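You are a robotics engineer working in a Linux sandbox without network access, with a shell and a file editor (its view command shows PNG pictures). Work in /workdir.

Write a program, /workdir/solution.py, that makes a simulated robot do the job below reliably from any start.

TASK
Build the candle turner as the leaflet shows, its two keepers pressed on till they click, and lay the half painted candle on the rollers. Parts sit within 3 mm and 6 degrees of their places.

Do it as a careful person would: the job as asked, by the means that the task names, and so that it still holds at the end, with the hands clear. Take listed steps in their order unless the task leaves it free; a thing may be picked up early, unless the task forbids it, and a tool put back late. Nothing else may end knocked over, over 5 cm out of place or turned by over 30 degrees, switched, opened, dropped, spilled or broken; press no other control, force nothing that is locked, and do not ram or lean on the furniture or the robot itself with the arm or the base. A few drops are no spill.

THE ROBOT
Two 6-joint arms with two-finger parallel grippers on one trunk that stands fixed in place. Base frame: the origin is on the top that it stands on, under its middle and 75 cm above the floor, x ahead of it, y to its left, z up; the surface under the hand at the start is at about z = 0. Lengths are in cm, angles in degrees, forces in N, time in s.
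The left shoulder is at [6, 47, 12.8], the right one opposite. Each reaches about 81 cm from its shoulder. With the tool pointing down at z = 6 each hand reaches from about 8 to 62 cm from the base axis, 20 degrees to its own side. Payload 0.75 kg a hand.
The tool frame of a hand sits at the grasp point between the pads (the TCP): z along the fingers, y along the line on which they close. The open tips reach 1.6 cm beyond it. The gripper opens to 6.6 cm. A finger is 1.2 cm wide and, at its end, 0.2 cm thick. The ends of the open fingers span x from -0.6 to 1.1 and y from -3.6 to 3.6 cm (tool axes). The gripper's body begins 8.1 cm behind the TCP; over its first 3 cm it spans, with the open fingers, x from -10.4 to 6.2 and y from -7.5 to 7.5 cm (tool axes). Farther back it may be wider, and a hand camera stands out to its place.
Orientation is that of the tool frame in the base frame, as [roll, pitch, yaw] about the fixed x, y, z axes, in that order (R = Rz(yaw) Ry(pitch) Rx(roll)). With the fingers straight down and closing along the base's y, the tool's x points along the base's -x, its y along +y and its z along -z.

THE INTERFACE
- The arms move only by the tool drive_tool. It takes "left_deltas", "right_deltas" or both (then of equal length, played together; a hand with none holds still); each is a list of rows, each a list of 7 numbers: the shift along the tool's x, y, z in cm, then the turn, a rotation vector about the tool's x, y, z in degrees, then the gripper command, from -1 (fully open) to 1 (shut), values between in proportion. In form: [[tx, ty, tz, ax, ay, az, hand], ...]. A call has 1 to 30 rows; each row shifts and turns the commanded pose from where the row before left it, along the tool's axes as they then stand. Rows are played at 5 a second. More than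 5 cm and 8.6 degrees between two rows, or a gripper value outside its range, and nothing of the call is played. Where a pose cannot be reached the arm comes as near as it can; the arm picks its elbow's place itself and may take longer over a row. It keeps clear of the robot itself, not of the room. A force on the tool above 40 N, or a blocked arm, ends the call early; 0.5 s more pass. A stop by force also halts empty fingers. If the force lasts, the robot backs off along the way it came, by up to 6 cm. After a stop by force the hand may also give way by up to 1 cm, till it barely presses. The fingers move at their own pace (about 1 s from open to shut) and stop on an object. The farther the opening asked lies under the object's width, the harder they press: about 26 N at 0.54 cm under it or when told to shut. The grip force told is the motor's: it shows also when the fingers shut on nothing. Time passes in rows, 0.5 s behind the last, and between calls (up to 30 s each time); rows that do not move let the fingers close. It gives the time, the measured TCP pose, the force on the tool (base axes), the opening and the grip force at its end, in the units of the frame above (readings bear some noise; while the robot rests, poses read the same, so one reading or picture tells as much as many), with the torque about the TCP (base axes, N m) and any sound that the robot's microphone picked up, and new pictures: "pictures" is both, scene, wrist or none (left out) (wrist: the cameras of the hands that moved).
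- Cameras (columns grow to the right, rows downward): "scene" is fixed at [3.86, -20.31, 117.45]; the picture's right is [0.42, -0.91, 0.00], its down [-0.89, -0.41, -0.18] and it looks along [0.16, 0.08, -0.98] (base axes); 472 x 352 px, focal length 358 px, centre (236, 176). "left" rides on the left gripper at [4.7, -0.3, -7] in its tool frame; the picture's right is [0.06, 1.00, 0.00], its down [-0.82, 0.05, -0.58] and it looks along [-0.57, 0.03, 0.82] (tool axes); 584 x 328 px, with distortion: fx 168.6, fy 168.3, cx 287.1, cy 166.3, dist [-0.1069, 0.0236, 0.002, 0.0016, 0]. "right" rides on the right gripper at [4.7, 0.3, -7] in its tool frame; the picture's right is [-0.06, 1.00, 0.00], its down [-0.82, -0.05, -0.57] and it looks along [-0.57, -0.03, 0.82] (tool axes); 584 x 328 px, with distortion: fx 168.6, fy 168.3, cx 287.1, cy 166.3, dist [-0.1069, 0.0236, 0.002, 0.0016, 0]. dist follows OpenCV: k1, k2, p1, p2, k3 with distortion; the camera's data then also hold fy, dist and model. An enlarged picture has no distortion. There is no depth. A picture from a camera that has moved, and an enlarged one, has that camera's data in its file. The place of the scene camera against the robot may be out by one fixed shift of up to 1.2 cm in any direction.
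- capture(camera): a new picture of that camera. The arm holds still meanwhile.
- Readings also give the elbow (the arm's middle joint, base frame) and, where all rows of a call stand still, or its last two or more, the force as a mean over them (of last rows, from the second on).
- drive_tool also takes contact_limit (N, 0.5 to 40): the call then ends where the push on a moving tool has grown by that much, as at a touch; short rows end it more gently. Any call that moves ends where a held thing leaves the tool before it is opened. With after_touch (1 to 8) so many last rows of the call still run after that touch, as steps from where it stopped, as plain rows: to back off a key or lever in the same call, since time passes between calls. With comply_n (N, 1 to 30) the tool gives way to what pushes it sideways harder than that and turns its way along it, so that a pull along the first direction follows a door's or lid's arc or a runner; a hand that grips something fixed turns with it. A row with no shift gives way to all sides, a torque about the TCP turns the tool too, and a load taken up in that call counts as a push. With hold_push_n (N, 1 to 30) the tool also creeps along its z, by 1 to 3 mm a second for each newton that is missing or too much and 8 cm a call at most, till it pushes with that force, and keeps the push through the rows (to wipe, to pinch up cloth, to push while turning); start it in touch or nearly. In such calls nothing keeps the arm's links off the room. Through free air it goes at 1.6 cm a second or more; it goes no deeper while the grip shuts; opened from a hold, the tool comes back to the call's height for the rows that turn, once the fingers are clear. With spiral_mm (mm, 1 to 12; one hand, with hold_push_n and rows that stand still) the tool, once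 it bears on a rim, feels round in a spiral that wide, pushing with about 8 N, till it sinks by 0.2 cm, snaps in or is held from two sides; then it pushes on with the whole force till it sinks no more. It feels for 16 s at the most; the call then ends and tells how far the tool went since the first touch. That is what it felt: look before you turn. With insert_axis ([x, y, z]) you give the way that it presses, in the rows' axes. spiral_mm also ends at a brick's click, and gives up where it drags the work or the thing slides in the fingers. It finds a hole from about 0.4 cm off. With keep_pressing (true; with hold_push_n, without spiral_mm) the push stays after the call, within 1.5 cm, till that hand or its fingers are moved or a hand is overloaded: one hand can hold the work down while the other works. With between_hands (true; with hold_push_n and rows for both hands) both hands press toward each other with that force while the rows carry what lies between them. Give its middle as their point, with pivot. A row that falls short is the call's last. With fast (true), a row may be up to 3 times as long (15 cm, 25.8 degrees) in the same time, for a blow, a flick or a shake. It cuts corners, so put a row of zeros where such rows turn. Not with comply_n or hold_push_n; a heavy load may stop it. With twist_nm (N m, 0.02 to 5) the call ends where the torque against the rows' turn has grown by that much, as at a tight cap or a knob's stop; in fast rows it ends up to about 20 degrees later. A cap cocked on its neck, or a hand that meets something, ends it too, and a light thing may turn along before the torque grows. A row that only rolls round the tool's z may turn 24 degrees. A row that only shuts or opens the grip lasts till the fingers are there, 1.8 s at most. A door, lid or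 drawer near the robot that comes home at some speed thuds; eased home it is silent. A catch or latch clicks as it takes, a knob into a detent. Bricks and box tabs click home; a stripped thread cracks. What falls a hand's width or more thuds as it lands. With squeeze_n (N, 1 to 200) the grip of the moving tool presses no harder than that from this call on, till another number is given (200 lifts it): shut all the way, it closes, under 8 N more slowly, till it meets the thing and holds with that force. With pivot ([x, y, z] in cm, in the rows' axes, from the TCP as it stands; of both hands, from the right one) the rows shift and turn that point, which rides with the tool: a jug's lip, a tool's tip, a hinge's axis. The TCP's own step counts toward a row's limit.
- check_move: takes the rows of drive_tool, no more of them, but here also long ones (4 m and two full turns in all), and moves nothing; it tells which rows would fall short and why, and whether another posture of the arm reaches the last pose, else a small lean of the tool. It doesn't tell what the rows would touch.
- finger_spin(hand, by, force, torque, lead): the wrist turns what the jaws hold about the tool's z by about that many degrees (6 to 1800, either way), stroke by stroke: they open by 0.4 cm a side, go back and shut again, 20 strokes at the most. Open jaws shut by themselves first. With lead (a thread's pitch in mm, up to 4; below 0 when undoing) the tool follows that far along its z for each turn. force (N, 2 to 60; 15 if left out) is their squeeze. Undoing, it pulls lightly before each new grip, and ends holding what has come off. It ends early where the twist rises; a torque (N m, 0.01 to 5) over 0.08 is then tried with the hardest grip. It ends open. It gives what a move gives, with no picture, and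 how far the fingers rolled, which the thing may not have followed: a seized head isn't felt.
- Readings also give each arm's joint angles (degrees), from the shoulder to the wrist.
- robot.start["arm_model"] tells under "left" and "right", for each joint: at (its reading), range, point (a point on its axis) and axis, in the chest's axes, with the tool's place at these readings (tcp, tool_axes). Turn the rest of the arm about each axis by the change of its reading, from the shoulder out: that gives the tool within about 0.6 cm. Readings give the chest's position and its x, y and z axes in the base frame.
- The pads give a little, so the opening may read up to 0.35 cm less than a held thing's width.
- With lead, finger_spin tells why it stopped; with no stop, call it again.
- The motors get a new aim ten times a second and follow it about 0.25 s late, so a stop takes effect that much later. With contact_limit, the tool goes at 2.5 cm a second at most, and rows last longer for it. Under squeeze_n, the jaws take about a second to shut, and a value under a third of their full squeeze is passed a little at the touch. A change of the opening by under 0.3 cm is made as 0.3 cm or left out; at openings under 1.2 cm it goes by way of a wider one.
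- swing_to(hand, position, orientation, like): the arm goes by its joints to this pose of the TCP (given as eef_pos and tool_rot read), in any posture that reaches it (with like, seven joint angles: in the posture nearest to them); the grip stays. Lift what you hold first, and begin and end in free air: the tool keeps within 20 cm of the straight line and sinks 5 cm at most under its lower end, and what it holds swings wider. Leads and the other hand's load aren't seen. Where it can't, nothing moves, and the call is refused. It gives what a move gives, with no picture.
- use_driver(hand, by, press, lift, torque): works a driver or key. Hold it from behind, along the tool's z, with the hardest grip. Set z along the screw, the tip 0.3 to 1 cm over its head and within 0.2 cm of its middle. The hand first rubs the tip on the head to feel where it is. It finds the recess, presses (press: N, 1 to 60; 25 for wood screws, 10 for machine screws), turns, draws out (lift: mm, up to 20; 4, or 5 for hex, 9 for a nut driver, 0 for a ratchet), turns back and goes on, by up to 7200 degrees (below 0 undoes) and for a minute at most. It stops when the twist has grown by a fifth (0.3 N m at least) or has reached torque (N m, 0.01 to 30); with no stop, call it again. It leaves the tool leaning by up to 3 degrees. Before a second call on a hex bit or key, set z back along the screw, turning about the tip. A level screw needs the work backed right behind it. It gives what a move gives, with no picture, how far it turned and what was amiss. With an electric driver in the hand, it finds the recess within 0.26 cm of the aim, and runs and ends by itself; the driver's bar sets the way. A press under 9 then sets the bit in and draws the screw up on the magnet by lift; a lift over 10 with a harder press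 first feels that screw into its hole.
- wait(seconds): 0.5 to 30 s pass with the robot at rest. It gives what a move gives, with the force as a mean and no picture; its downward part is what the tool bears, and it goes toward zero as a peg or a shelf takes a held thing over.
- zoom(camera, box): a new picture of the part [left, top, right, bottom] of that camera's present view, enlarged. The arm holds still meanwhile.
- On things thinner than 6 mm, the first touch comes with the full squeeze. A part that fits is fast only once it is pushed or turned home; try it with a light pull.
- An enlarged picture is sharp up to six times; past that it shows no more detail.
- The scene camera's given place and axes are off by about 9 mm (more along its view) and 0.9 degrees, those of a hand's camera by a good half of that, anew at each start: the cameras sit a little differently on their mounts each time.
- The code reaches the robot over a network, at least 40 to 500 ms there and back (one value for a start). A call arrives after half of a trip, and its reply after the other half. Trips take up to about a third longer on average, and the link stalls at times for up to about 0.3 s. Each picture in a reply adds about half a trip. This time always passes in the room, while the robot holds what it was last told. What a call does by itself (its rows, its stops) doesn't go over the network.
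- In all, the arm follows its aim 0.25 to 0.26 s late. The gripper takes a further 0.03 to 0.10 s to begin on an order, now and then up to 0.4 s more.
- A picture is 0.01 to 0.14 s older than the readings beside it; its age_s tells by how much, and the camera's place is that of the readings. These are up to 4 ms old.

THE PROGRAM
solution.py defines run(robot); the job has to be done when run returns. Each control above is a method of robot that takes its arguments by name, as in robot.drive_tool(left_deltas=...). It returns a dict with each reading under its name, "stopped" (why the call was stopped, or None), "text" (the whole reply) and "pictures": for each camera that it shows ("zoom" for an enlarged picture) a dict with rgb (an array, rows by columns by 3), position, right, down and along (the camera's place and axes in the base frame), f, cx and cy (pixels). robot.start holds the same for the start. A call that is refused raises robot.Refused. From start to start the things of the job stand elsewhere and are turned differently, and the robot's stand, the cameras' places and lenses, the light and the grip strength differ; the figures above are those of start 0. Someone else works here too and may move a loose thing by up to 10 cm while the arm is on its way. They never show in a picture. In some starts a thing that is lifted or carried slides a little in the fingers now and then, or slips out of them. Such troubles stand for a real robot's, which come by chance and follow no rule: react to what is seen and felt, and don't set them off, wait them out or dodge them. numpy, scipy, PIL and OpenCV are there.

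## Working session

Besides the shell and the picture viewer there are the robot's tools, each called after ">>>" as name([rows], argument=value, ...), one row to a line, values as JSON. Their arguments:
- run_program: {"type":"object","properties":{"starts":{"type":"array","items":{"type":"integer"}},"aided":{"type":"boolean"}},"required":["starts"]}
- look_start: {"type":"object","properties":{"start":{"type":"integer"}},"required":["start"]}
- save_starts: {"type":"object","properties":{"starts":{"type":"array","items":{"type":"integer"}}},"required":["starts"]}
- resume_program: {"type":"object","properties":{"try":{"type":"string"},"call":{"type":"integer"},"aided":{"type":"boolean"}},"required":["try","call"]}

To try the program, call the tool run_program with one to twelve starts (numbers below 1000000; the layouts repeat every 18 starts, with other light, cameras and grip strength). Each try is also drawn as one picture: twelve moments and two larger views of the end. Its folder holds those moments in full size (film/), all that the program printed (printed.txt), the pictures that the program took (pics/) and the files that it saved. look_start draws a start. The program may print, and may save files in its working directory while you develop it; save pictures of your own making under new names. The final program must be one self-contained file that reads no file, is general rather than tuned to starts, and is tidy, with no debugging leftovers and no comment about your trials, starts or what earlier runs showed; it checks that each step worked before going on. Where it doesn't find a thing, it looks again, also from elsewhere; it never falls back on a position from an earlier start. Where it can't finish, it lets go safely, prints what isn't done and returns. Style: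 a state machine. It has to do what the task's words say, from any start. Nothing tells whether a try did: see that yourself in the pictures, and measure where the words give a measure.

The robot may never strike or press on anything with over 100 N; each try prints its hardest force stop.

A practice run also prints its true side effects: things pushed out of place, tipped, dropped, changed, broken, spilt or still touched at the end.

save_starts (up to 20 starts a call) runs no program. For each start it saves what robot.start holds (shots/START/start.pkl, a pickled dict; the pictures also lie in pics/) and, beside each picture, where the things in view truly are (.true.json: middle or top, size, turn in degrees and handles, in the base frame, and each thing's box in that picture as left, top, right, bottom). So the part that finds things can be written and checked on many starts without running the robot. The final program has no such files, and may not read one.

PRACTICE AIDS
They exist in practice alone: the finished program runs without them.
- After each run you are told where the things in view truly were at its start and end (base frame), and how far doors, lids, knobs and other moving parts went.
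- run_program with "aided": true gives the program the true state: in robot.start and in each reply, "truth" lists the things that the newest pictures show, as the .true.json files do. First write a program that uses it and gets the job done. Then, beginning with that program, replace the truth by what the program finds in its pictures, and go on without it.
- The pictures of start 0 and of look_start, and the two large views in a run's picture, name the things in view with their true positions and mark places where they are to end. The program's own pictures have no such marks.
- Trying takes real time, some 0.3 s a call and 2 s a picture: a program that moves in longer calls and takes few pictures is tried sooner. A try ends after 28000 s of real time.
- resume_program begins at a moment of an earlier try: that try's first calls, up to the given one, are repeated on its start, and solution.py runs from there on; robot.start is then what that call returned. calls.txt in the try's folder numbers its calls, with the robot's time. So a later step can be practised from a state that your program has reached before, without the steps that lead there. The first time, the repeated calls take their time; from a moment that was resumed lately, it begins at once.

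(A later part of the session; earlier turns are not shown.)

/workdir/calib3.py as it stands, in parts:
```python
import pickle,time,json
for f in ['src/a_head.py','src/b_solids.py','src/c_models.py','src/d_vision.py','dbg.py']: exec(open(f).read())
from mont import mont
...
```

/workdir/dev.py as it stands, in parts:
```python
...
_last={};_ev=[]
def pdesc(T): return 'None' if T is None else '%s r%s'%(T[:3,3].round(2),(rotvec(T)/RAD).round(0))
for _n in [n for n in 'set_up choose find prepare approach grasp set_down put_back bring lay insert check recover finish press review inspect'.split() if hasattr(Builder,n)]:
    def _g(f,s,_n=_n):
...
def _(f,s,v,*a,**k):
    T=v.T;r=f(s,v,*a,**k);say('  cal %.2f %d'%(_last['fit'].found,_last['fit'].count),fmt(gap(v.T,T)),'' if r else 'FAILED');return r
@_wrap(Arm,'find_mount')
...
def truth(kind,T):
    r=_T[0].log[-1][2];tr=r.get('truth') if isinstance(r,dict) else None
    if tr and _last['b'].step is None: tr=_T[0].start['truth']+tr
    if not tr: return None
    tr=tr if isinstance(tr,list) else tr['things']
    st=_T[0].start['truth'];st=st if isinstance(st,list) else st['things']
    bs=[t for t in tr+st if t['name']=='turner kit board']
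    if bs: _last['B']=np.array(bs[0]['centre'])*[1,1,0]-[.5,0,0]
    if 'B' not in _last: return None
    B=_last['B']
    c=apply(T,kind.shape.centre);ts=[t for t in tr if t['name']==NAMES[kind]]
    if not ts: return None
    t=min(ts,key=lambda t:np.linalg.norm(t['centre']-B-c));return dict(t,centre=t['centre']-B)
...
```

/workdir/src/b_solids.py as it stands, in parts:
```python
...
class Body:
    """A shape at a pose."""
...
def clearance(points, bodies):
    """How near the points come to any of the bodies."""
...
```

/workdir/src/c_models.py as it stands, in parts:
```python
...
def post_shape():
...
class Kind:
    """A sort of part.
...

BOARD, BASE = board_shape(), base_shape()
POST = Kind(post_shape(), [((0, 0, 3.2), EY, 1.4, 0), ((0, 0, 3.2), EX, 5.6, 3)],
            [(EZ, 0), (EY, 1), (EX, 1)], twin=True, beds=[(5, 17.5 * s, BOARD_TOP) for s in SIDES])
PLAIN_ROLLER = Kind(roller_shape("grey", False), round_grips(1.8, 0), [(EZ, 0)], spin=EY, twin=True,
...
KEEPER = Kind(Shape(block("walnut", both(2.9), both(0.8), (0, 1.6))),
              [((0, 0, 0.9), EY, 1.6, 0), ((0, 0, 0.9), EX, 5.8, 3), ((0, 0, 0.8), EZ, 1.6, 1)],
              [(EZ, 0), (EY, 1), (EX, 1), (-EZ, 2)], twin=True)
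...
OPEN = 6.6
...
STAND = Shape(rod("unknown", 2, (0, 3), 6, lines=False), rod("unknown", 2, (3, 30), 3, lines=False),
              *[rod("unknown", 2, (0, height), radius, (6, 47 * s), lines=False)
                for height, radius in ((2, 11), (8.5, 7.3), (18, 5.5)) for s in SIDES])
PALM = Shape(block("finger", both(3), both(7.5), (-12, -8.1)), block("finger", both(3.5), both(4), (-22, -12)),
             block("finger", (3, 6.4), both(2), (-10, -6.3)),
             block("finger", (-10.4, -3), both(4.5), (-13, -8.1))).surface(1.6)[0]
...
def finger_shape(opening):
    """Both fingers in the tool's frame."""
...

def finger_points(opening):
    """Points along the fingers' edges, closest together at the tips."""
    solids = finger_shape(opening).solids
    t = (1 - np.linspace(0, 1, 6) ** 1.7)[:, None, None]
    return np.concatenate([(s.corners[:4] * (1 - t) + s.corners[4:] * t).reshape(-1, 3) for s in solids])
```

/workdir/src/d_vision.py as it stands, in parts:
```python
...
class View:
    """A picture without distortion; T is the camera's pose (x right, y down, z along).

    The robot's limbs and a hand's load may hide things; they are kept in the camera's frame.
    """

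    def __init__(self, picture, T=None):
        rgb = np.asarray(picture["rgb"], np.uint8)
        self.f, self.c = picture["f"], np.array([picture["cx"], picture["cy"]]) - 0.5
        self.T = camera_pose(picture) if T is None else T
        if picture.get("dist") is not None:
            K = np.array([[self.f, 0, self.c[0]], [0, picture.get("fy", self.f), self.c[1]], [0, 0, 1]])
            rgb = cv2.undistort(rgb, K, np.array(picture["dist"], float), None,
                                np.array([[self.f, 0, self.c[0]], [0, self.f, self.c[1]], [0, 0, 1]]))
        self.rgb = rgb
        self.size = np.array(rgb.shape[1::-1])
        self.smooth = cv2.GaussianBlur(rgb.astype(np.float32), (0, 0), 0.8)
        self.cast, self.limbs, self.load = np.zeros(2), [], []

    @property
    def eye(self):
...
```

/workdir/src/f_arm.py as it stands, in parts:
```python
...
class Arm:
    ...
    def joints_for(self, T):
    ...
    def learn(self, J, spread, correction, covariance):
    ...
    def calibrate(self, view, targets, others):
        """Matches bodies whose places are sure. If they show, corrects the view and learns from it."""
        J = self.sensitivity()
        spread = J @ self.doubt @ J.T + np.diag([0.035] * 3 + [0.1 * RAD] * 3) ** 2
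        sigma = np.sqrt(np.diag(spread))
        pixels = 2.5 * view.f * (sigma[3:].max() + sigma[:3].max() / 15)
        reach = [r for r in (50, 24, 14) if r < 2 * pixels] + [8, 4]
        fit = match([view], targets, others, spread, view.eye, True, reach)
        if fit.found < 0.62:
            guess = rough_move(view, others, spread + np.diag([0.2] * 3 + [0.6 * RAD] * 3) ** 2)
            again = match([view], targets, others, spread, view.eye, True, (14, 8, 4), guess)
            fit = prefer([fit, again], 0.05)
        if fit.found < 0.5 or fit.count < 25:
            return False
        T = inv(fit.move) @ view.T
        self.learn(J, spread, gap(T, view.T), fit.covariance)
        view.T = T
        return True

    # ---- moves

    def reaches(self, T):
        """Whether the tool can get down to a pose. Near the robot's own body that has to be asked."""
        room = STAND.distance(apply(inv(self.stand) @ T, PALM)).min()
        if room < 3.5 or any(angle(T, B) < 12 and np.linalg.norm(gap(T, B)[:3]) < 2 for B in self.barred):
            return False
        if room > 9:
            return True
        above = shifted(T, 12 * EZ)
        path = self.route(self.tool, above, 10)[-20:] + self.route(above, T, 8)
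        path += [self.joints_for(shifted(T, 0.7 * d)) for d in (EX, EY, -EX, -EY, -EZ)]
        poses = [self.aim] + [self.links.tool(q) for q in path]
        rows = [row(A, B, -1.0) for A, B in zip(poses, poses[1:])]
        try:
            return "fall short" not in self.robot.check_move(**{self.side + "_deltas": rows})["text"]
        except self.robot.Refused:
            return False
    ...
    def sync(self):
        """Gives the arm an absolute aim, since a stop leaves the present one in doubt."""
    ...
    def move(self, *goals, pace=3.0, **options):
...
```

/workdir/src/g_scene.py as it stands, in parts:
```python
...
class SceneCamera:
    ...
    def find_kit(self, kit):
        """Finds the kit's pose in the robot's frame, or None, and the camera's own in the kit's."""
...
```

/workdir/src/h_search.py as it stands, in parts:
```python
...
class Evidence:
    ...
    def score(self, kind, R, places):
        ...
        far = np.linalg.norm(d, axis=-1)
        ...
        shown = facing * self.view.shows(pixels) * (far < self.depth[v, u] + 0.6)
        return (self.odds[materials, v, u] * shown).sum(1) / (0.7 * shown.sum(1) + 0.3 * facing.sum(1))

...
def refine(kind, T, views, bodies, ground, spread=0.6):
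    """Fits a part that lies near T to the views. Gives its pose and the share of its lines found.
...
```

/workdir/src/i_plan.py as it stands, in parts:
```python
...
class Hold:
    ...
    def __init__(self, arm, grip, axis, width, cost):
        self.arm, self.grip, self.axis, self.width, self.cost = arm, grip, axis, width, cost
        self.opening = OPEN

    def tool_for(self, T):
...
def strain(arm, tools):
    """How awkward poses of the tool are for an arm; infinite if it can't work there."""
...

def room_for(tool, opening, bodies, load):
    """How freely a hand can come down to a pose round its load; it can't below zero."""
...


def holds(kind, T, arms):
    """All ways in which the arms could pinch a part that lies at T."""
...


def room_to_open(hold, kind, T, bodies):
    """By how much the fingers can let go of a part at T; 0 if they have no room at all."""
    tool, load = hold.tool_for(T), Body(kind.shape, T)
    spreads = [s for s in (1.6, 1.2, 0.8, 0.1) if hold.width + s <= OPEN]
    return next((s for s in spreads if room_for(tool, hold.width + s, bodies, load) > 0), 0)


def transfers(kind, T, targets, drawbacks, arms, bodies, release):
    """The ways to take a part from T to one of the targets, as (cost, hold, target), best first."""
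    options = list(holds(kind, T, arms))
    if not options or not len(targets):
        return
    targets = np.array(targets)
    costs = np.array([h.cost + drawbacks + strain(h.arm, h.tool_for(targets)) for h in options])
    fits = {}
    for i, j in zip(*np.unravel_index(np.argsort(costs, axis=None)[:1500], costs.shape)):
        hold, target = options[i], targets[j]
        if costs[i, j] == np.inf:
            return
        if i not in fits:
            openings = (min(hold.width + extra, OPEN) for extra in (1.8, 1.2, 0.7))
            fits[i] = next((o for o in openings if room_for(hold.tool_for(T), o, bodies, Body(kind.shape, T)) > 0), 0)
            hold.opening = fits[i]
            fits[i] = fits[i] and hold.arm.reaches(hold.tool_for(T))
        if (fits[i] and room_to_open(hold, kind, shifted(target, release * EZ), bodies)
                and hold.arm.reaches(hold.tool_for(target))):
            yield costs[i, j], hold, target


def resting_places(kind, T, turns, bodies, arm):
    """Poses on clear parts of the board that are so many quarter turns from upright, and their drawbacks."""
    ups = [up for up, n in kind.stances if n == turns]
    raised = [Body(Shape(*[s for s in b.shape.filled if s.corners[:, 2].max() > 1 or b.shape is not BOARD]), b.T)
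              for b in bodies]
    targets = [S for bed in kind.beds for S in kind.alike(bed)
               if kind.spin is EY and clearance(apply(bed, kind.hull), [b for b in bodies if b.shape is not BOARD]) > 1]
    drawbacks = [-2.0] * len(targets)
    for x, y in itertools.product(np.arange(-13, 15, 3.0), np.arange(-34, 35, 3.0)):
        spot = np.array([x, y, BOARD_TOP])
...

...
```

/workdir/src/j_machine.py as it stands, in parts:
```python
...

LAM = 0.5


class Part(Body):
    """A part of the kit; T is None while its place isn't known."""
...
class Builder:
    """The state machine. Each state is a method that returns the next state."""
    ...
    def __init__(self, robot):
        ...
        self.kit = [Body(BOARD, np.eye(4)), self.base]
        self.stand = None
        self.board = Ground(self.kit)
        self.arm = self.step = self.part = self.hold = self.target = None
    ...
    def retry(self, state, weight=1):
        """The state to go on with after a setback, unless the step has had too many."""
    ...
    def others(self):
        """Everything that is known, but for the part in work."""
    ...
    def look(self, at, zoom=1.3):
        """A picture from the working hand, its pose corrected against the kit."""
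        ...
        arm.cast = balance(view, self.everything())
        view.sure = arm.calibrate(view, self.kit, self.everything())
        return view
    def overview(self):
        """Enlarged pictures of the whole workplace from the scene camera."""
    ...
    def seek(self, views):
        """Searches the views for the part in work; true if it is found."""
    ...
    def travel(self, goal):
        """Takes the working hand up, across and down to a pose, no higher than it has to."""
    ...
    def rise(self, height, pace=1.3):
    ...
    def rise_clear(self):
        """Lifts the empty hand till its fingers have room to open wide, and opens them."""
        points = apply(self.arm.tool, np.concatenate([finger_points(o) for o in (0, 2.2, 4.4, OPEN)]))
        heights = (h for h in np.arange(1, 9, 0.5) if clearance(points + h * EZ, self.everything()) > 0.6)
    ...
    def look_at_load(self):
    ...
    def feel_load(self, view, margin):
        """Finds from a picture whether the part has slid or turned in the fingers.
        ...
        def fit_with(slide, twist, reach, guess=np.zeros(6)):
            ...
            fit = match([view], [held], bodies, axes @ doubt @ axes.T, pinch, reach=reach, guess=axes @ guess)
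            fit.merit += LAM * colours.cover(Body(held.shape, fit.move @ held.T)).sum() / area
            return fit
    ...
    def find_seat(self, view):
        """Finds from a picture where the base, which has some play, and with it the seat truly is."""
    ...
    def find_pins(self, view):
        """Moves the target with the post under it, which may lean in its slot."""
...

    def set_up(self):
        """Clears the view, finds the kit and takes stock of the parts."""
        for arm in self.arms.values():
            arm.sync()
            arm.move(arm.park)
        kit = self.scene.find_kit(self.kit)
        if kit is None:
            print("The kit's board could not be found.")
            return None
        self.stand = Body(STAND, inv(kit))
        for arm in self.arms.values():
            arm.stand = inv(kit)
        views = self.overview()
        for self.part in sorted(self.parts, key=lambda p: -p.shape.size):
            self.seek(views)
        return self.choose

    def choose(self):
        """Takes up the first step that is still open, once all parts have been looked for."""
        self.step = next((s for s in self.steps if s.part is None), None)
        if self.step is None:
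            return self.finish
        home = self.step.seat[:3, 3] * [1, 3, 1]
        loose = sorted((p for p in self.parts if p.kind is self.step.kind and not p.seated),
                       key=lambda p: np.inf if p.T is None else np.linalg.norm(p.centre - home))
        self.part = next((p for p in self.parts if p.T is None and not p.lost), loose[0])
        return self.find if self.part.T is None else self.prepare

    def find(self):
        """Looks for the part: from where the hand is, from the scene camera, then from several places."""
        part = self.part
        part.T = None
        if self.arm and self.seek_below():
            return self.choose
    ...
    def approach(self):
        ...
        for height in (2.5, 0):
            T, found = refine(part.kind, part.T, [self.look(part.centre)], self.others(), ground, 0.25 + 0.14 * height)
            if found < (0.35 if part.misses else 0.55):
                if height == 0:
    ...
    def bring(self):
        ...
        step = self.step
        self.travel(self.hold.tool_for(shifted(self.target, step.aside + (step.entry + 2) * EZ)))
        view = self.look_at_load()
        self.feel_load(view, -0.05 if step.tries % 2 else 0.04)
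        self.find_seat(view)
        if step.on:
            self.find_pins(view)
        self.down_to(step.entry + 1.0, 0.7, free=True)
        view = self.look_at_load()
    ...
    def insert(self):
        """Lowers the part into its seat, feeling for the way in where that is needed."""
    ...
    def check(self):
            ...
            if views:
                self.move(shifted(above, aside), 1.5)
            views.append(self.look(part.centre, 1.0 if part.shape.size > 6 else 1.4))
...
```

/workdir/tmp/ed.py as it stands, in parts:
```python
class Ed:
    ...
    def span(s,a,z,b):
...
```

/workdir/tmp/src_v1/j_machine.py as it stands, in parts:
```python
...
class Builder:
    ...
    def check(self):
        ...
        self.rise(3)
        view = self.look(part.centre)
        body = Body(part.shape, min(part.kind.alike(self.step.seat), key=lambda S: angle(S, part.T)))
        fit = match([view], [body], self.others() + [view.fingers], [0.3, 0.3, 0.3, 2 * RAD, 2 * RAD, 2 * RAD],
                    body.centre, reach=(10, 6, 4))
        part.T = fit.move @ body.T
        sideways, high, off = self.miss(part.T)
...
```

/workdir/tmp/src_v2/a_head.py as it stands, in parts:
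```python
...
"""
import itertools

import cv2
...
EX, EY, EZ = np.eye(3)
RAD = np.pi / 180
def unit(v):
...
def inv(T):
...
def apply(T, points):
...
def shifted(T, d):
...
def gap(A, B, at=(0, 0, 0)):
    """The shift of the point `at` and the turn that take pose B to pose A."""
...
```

```bash
cd /workdir && python3 - <<'E'
import sys;sys.path.insert(0,'tmp')
from ed import Ed
with Ed('src/a_head.py') as r:
    r("import itertools\n","import functools\nimport itertools\n")
with Ed('src/c_models.py') as r:
    r.span('def finger_points(opening):','    t = (1 - np.linspace','''@functools.lru_cache(maxsize=256)
def finger_points(*openings):
    """Points along the fingers' edges, closest together at the tips."""
    solids = [s for opening in openings for s in finger_shape(opening).solids]
''')
    r('''POST = Kind(post_shape(), [((0, 0, 3.2), EY, 1.4, 0), ((0, 0, 3.2), EX, 5.6, 3)],
''','''POST = Kind(post_shape(), [*flat_grips(1.4, 3.2), ((0, 0, 3.2), EX, 5.6, 3)],
''')
    r('''[((0, 0, 0.9), EY, 1.6, 0), ((0, 0, 0.9), EX, 5.8, 3),''','''[*flat_grips(1.6, 0.9), ((0, 0, 0.9), EX, 5.8, 3),''')
    r('''BOARD, BASE = board_shape''','''def flat_grips(width, height):
    return [((x, 0, height), EY, width, 1.5 * abs(x)) for x in (0, -1.8, 1.8)]


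BOARD, BASE = board_shape''')
with Ed('src/h_search.py') as r:
    r("(0.7 * shown.sum(1) + 0.3 * facing.sum(1))","(0.7 * shown.sum(1) + 0.3 * facing.sum(1) + 1e-6)")
with Ed('src/i_plan.py') as r:
    r("        self.opening = OPEN\n","        self.opening = None\n")
    r.span('def room_for(','def holds(','''def room_for(tool, openings, bodies, load):
    """Whether a hand can come down to a pose round its load, with its fingers at any of the openings."""
    lifts = np.array([0, 1, 2.5, 5])[:, None, None] * EZ
    fingers = (apply(tool, finger_points(*openings)) + lifts).reshape(-1, 3)
    return clearance(fingers, bodies) > 0.1 and clearance(apply(tool, PALM), [*bodies, load]) > 0.6


''')
    r.span('def room_to_open(','def resting_places(','''def room_to_open(hold, kind, T, bodies):
    """By how much the fingers can let go of a part at T; 0 if they have no room at all."""
    tool, load = hold.tool_for(T), Body(kind.shape, T)
    spreads = [s for s in (1.6, 1.2, 0.8, 0.1) if hold.width + s <= OPEN]
    return next((s for s in spreads if room_for(tool, [hold.width + s], bodies, load)), 0)


def opening_for(hold, kind, T, bodies):
    """The opening with which the fingers come down round a part at T and nothing else; 0 if there is none."""
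    tool, load = hold.tool_for(T), Body(kind.shape, T)
    openings = (min(hold.width + extra, OPEN) for extra in (1.8, 1.2, 0.7))
    opening = next((o for o in openings if room_for(tool, np.linspace(hold.width, o, 3), bodies, load)), 0)
    return opening if opening and hold.arm.reaches(tool) else 0


def transfers(kind, T, targets, drawbacks, arms, bodies, release):
    """The ways to take a part from T to one of the targets, as (cost, hold, target), best first."""
    options = list(holds(kind, T, arms))
    if not options or not len(targets):
        return
    targets = np.array(targets)
    costs = np.array([h.cost + drawbacks + strain(h.arm, h.tool_for(targets)) for h in options])
    for _ in range(1000):
        i, j = np.unravel_index(costs.argmin(), costs.shape)
        cost, hold, target = costs[i, j], options[i], targets[j]
        if cost == np.inf:
            return
        costs[i, j] = np.inf
        if hold.opening is None:
            hold.opening = opening_for(hold, kind, T, bodies)
        if not hold.opening:
            costs[i] = np.inf
        elif (room_to_open(hold, kind, shifted(target, release * EZ), bodies)
              and hold.arm.reaches(hold.tool_for(target))):
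            yield cost, hold, target


''')
with Ed('src/f_arm.py') as r:
    r('''        """Matches bodies whose places are sure. If they show, corrects the view and learns from it."""''',
      '''        """Matches bodies whose places are known. If they show, corrects the view and learns from it."""''')
    r('''        if fit.found < 0.5 or fit.count < 25:
            return False
        T = inv(fit.move) @ view.T
        self.learn(J, spread, gap(T, view.T), fit.covariance)
        view.T = T
        return True
''','''        view.sure, view.astray = fit.found > 0.5 and fit.count > 25, fit.found < 0.45 and fit.count > 80
        if view.sure:
            T = inv(fit.move) @ view.T
            self.learn(J, spread, gap(T, view.T), fit.covariance)
            view.T = T

    def move_frame(self, T):
        """Goes over to a kit's frame that has been found anew; T leads there from the old one."""
        self.stand = T @ self.stand
        self.doubt[12:18, 12:18] += np.diag([0.3, 0.3, 0, 0, 0, 0.3 * RAD]) ** 2
''')
    r('''    # ---- moves

    def reaches''','''    # ---- moves

    def within_reach(self, T):
        """The pose, drawn toward the shoulder as far as it takes to keep the elbow well bent."""
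        inward = unit((self.shoulder - T[:3, 3]) * [1, 1, 0])
        while self.joints_for(T)[2] < self.links.crank + 24 * RAD and (self.shoulder - T[:3, 3]) @ inward > 30:
            T = shifted(T, 0.2 * inward)
        return T

    def reaches''')
with Ed('src/d_vision.py') as r:
    r("        self.cast, self.limbs, self.load = np.zeros(2), [], []\n","        self.cast, self.limbs, self.load = np.zeros(2), [], []\n        self.sure = self.astray = False\n")
    r('''    The robot's limbs and a hand's load may hide things; they are kept in the camera's frame.
''','''    The robot's limbs and a hand's load may hide things; they are kept in the camera's frame.
    The pose is `sure` once the kit has borne it out, and `astray` if the kit clearly doesn't.
''')
with Ed('src/j_machine.py') as r:
    r("LAM = 0.5\n\n\n","")
    r("fit.merit += LAM * colours","fit.merit += 0.5 * colours")
    r("        self.stand = None\n","        self.stand = Body(STAND, np.eye(4))\n")
    r("view.sure = arm.calibrate(","arm.calibrate(")
    r("np.concatenate([finger_points(o) for o in (0, 2.2, 4.4, OPEN)])","finger_points(0, 2.2, 4.4, OPEN)")
    r.span('    def set_up(self):','    def choose(self):','''    def set_up(self):
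        """Takes both hands out of the scene camera's way."""
        for arm in self.arms.values():
            arm.sync()
            arm.move(arm.park)
        return self.survey

    def survey(self):
        """Finds the kit and takes stock of the loose parts."""
        kit = self.scene.find_kit(self.kit)
        if kit is None:
            print("The kit's board could not be found.")
            return self.put_back if self.holding else self.finish
        for arm in self.arms.values():
            arm.move_frame(inv(kit) @ inv(self.stand.T))
        self.stand.T = inv(kit)
        held = self.part if self.holding else None
        loose = sorted((p for p in self.parts if not p.seated and p is not held), key=lambda p: -p.shape.size)
        for part in loose:
            part.T = None
        views = self.overview()
        for self.part in loose:
            self.seek(views)
        self.part = held
        return self.bring if held else self.choose

    def reorient(self):
        """The kit isn't where it was: clears the view for a new survey."""
        self.rise(5)
        self.travel(self.arm.stand @ self.arm.park)
        return self.retry(self.survey, 2)

''')
    r('''            T, found = refine(part.kind, part.T, [self.look(part.centre)], self.others(), ground, 0.25 + 0.14 * height)
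''','''            view = self.look(part.centre)
            if view.astray:
                return self.reorient
            T, found = refine(part.kind, part.T, [view], self.others(), ground, 0.25 + 0.14 * height)
''')
    r('''        self.travel(self.hold.tool_for(shifted(self.target, step.aside + (step.entry + 2) * EZ)))
        view = self.look_at_load()
        self.feel_load(view, -0.05 if step.tries % 2 else 0.04)
        self.find_seat(view)
        if step.on:
            self.find_pins(view)
''','''        aside = self.hold.tool_for(shifted(self.target, step.aside + (step.entry + 2) * EZ))
        self.travel(self.arm.within_reach(aside))
        view = self.look_at_load()
        if view.astray:
            return self.reorient
        self.feel_load(view, -0.05 if step.tries % 2 else 0.04)
        self.find_seat(view)
        if step.on:
            self.find_pins(view)
        spare = gap(self.load.T, self.target)[2] - step.entry
        if spare < 1:
            self.rise(1.5 - spare)
''')
    r("self.move(shifted(above, aside), 1.5)","self.move(self.arm.within_reach(shifted(above, aside)), 1.5)")
with Ed('dev.py') as r:
    r("'' if r else 'FAILED');return r","'' if v.sure else 'FAILED');return r")
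    r("'set_up choose","'set_up survey reorient choose")
    r("if tr and _last['b'].step is None:","if tr and _last['b'].step is None and 1:")
E
cat > tmp/tail_pot.py <<'E'

_old=leaflet
def leaflet():
    s=_old();return [s[7]]+s[:7]+s[8:]
_ch=Builder.choose
def _c(s):
    return s.finish if s.steps[0].part is not None else _ch(s)
Builder.choose=_c
E
./build.sh dev tmp/tail_pot.py; python3 tmp/plantest.py 6 12 2>&1 | grep -v "^    ask" 
```

```text
start 6 [ 33.  -16.5   0. ] 9
  right post    right [  5.  -17.5   0.9] tilt  0 yaw  -0 m47 open 3.2 -> seat tilt  0 yaw  -0 m49 0.1s
  left post     right [ 5.  17.5  0.9] tilt 15 yaw  -0 m25 open 3.2 -> seat tilt 15 yaw  -0 m45 0.0s
  drive roller  right [-10.1  24.5   3. ] tilt  8 yaw  90 m25 open 3.6 -> seat tilt  8 yaw  90 m48 0.0s
  plain roller  right [-4. 24.  3.] tilt 15 yaw  90 m26 open 3.6 -> seat tilt 15 yaw  90 m44 0.0s
  right keeper  right [  7.2 -27.6   0.9] tilt  0 yaw  35 m42 open 3.4 -> seat tilt  0 yaw  -0 m56 0.1s
  left keeper   left  [-0.3 30.6  0.9] tilt  0 yaw -88 m48 open 3.4 -> [-10.   23.    0.9] tilt  0 yaw -30 m45 0.8s
  left keeper   right [-10.   23.    0.9] tilt  8 yaw 150 m22 open 3.4 -> seat tilt  8 yaw  -0 m45 0.0s
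  hand rest     right [-21.5   3.7   0.5] tilt  4 yaw  43 m45 open 4.0 -> seat tilt -3 yaw  90 m51 0.0s
  lacquer pot   right [-21.7 -18.6   1.6] tilt 47 yaw-166 m24 open 4.8 -> [  8.  -31.    0.9] tilt-45 yaw -45 m29 0.7s
  lacquer pot   right [  8.  -31.    0.9] tilt  0 yaw  -0 m45 open 4.8 -> seat tilt  0 yaw  15 m44 0.2s
  candle        right [ -4.  -24.6   2.8] tilt  0 yaw  90 m39 open 4.0 -> seat tilt  0 yaw  90 m53 0.1s
start 12 [ 38.  -11.5   0. ] 9
  right post    right [  5.  -17.5   0.9] tilt  0 yaw  -0 m52 open 3.2 -> seat tilt  0 yaw  -0 m49 0.0s
  left post     left  [ 5.  17.5  0.9] tilt  8 yaw  -0 m29 open 3.2 -> [-13.    5.    0.9] tilt  8 yaw -60 m27 0.9s
  left post     right [-13.    5.    0.9] tilt  8 yaw 120 m49 open 3.2 -> seat tilt  8 yaw  -0 m28 0.0s
  drive roller  right [-10.   24.5   3. ] tilt 23 yaw  90 m21 open 3.6 -> seat tilt 23 yaw  90 m41 0.0s
  plain roller  right [-4. 24.  3.] tilt 23 yaw  90 m21 open 3.6 -> seat tilt 23 yaw  90 m43 0.0s
  right keeper  right [ 12.3 -28.4   0.9] tilt  0 yaw  69 m44 open 3.4 -> seat tilt  0 yaw  -0 m52 0.0s
  left keeper   left  [11.4 27.7  0.9] tilt  0 yaw -46 m28 open 3.4 -> [-13.   14.    0.9] tilt  0 yaw -60 m37 0.5s
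  left keeper   right [-13.   14.    0.9] tilt -8 yaw 120 m24 open 3.4 -> seat tilt -8 yaw 180 m30 0.0s
  hand rest     right [-20.8   0.9   0. ] tilt  0 yaw  96 m44 open 4.0 -> seat tilt  0 yaw  90 m41 0.0s
  lacquer pot   right [-18.7 -25.4   1.6] tilt 15 yaw  -5 m29 open 4.8 -> [ -8.4 -33.1   2.5] tilt  0 yaw  30 m35 4.0s
  lacquer pot   right [ -8.4 -33.1   2.5] tilt 40 yaw  30 m19 open 4.8 -> [-10.  -34.    0.9] tilt-52 yaw -45 m37 0.7s
  lacquer pot   right [-10.  -34.    0.9] tilt  0 yaw  -0 m36 open 4.8 -> seat tilt  0 yaw  15 m49 0.3s
  candle        right [ -4.  -24.6   2.8] tilt  0 yaw  90 m41 open 4.0 -> seat tilt  0 yaw  90 m40 0.1s
```

>>> run_program(starts=[42,48,60,66], aided=true)

```text
start 42: the program ran to its end; ended at 122 s after 91 calls; force stops 0; side effects: none; picture: runs/022_start42/film.png
truly, at the start (base frame, cm): end post middle [38.0, 1.0, 4.4], turned -90.0 degrees; end post middle [38.0, -34.0, 4.4], turned -90.0 degrees; plain roller middle [29.0, 7.5, 3.0], turned -180.0 degrees; drive roller middle [22.9, 7.1, 3.0], turned 0.0 degrees; hand rest middle [11.4, -12.8, 2.0], turned -137.0 degrees; half painted candle middle [29.0, -41.1, 2.8], turned 0.0 degrees; lacquer pot middle [13.0, -34.7, 1.5], turned 104.0 degrees; axle keeper middle [32.7, 14.1, 1.7], turned -178.0 degrees; axle keeper middle [40.2, -44.1, 1.7], turned 125.0 degrees; tea towel middle [37.2, 45.0, 0.3], its own corners [[48.6, 61.7, 0.1], [48.1, 61.5, 0.3], [48.2, 60.9, 0.4], [48.2, 60.4, 0.6]], 26% lying open; turner base middle [33.0, -16.5, 2.6], turned -90.0 degrees; turner kit board middle [33.5, -16.5, 1.5], turned -90.0 degrees
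truly, at the end (base frame, cm): end post middle [38.0, 1.0, 4.4], turned -90.0 degrees; end post middle [38.0, -34.0, 4.4], turned -90.0 degrees; plain roller middle [29.0, 7.5, 3.0], turned -180.0 degrees; drive roller middle [22.9, 7.1, 3.0], turned 0.0 degrees; hand rest middle [11.4, -12.8, 2.0], turned -137.0 degrees; half painted candle middle [29.0, -41.1, 2.8], turned 0.0 degrees; lacquer pot middle [28.9, -25.3, 3.3], turned -85.0 degrees; axle keeper middle [32.7, 14.1, 1.7], turned -178.0 degrees; axle keeper middle [40.2, -44.1, 1.7], turned 125.0 degrees; tea towel middle [37.2, 45.0, 0.3], its own corners [[48.6, 61.7, 0.1], [48.1, 61.5, 0.3], [48.2, 60.9, 0.4], [48.2, 60.4, 0.6]], 26% lying open; turner base middle [33.0, -16.5, 2.6], turned -90.0 degrees; turner kit board middle [33.5, -16.5, 1.5], turned -90.0 degrees
Not done: right post
Not done: left post
Not done: drive roller
Not done: plain roller
Not done: right keeper
Not done: left keeper
Not done: hand rest
Not done: candle
retries []

start 48: the program ran to its end; ended at 116 s after 88 calls; force stops 0; side effects: none; picture: runs/022_start48/film.png
truly, at the start (base frame, cm): end post middle [43.0, 6.0, 4.4], turned -90.0 degrees; end post middle [43.0, -29.0, 4.4], turned -90.0 degrees; plain roller middle [34.0, 12.5, 3.0], turned -180.0 degrees; drive roller middle [28.0, 12.1, 3.0], turned 2.0 degrees; hand rest middle [17.2, -10.6, 1.5], turned -84.0 degrees; half painted candle middle [34.0, -36.1, 2.8], turned 0.0 degrees; lacquer pot middle [17.5, -36.7, 1.5], turned -95.0 degrees; axle keeper middle [49.4, 16.2, 1.7], turned -136.0 degrees; axle keeper middle [50.3, -39.9, 1.7], turned 159.0 degrees; tea towel middle [42.1, 50.0, 0.3], its own corners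 [[53.6, 66.7, 0.1], [53.1, 66.5, 0.3], [53.2, 65.9, 0.4], [53.2, 65.4, 0.6]], 26% lying open; turner base middle [38.0, -11.5, 2.6], turned -90.0 degrees; turner kit board middle [38.5, -11.5, 1.5], turned -90.0 degrees
truly, at the end (base frame, cm): end post middle [43.0, 6.0, 4.4], turned -90.0 degrees; end post middle [43.0, -29.0, 4.4], turned -90.0 degrees; plain roller middle [34.0, 12.5, 3.0], turned -180.0 degrees; drive roller middle [27.9, 12.1, 3.0], turned 0.0 degrees; hand rest middle [17.2, -10.6, 1.5], turned -84.0 degrees; half painted candle middle [34.0, -36.1, 2.8], turned 0.0 degrees; lacquer pot middle [34.0, -20.3, 3.3], turned -89.0 degrees; axle keeper middle [49.4, 16.2, 1.7], turned -136.0 degrees; axle keeper middle [50.3, -39.9, 1.7], turned 159.0 degrees; tea towel middle [42.1, 50.0, 0.3], its own corners [[53.6, 66.7, 0.1], [53.1, 66.5, 0.3], [53.2, 65.9, 0.4], [53.2, 65.4, 0.6]], 26% lying open
Not done: right post
Not done: left post
Not done: drive roller
Not done: plain roller
Not done: right keeper
Not done: left keeper
Not done: hand rest
Not done: candle
retries []

start 60: the program ran to its end; ended at 143 s after 99 calls; force stops 0; side effects: none; picture: runs/022_start60/film.png
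truly, at the start (base frame, cm): end post middle [38.0, 1.0, 4.4], turned -90.0 degrees; end post middle [38.0, -34.0, 4.4], turned -90.0 degrees; plain roller middle [29.1, 7.5, 3.0], turned 180.0 degrees; drive roller middle [22.9, 7.1, 3.0], turned 0.0 degrees; hand rest middle [11.4, -12.8, 2.0], turned -137.0 degrees; half painted candle middle [28.9, -41.1, 2.8], turned 0.0 degrees; lacquer pot middle [12.9, -34.7, 1.5], turned 104.0 degrees; axle keeper middle [32.7, 14.1, 1.7], turned -178.0 degrees; axle keeper middle [40.2, -44.1, 1.7], turned 125.0 degrees; tea towel middle [37.2, 45.0, 0.3], its own corners [[48.6, 61.7, 0.1], [48.1, 61.5, 0.3], [48.2, 60.8, 0.4], [48.2, 60.4, 0.6]], 26% lying open; turner base middle [33.0, -16.5, 2.6], turned -90.0 degrees; turner kit board middle [33.5, -16.5, 1.5], turned -90.0 degrees; turner leaflet middle [62.0, -16.5, 13.3], turned -90.0 degrees
truly, at the end (base frame, cm): end post middle [38.0, 1.0, 4.4], turned -90.0 degrees; end post middle [38.0, -34.0, 4.4], turned -90.0 degrees; plain roller middle [29.1, 7.5, 3.0], turned 180.0 degrees; drive roller middle [22.9, 7.1, 3.0], turned 0.0 degrees; hand rest middle [11.4, -12.8, 2.0], turned -137.0 degrees; half painted candle middle [28.9, -41.1, 2.8], turned 0.0 degrees; lacquer pot middle [29.0, -25.3, 3.3], turned 51.0 degrees; axle keeper middle [32.7, 14.1, 1.7], turned -178.0 degrees; axle keeper middle [40.2, -44.1, 1.7], turned 125.0 degrees; tea towel middle [37.2, 45.0, 0.3], its own corners [[48.6, 61.7, 0.1], [48.1, 61.5, 0.3], [48.2, 60.8, 0.4], [48.2, 60.4, 0.6]], 26% lying open; turner base middle [33.0, -16.5, 2.6], turned -90.0 degrees; turner kit board middle [33.5, -16.5, 1.5], turned -90.0 degrees
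Not done: right post
Not done: left post
Not done: drive roller
Not done: plain roller
Not done: right keeper
Not done: left keeper
Not done: hand rest
Not done: candle
retries ['lacquer pot:find']

start 66: the program ran to its end; ended at 151 s after 98 calls; force stops 0; side effects: none; picture: runs/022_start66/film.png
truly, at the start (base frame, cm): end post middle [43.0, 6.0, 4.4], turned -90.0 degrees; end post middle [43.0, -29.0, 4.4], turned -90.0 degrees; plain roller middle [34.1, 12.5, 3.0], turned 180.0 degrees; drive roller middle [28.0, 12.1, 3.0], turned 2.0 degrees; hand rest middle [17.2, -10.6, 1.5], turned -84.0 degrees; half painted candle middle [33.9, -36.1, 2.8], turned 0.0 degrees; lacquer pot middle [17.5, -36.7, 1.5], turned -95.0 degrees; axle keeper middle [49.4, 16.2, 1.7], turned -136.0 degrees; axle keeper middle [50.3, -39.9, 1.7], turned 159.0 degrees; tea towel middle [42.2, 50.0, 0.3], its own corners [[53.6, 66.7, 0.1], [53.1, 66.5, 0.3], [53.2, 65.8, 0.4], [53.2, 65.4, 0.6]], 26% lying open; turner base middle [38.0, -11.5, 2.6], turned -90.0 degrees; turner kit board middle [38.5, -11.5, 1.5], turned -90.0 degrees; turner leaflet middle [67.0, -11.5, 13.3], turned -90.0 degrees
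truly, at the end (base frame, cm): end post middle [43.0, 6.0, 4.4], turned -90.0 degrees; end post middle [43.0, -29.0, 4.4], turned -90.0 degrees; plain roller middle [34.1, 12.5, 3.0], turned 180.0 degrees; drive roller middle [27.9, 12.1, 3.0], turned 0.0 degrees; hand rest middle [17.2, -10.6, 1.5], turned -84.0 degrees; half painted candle middle [33.9, -36.1, 2.8], turned 0.0 degrees; lacquer pot middle [34.0, -20.4, 3.3], turned -99.0 degrees; axle keeper middle [49.4, 16.2, 1.7], turned -136.0 degrees; axle keeper middle [50.3, -39.9, 1.7], turned 159.0 degrees; tea towel middle [42.2, 50.0, 0.3], its own corners [[53.6, 66.7, 0.1], [53.1, 66.5, 0.3], [53.2, 65.8, 0.4], [53.2, 65.4, 0.6]], 26% lying open
Not done: right post
Not done: left post
Not done: drive roller
Not done: plain roller
Not done: right keeper
Not done: left keeper
Not done: hand rest
Not done: candle
retries ['lacquer pot:find']
```

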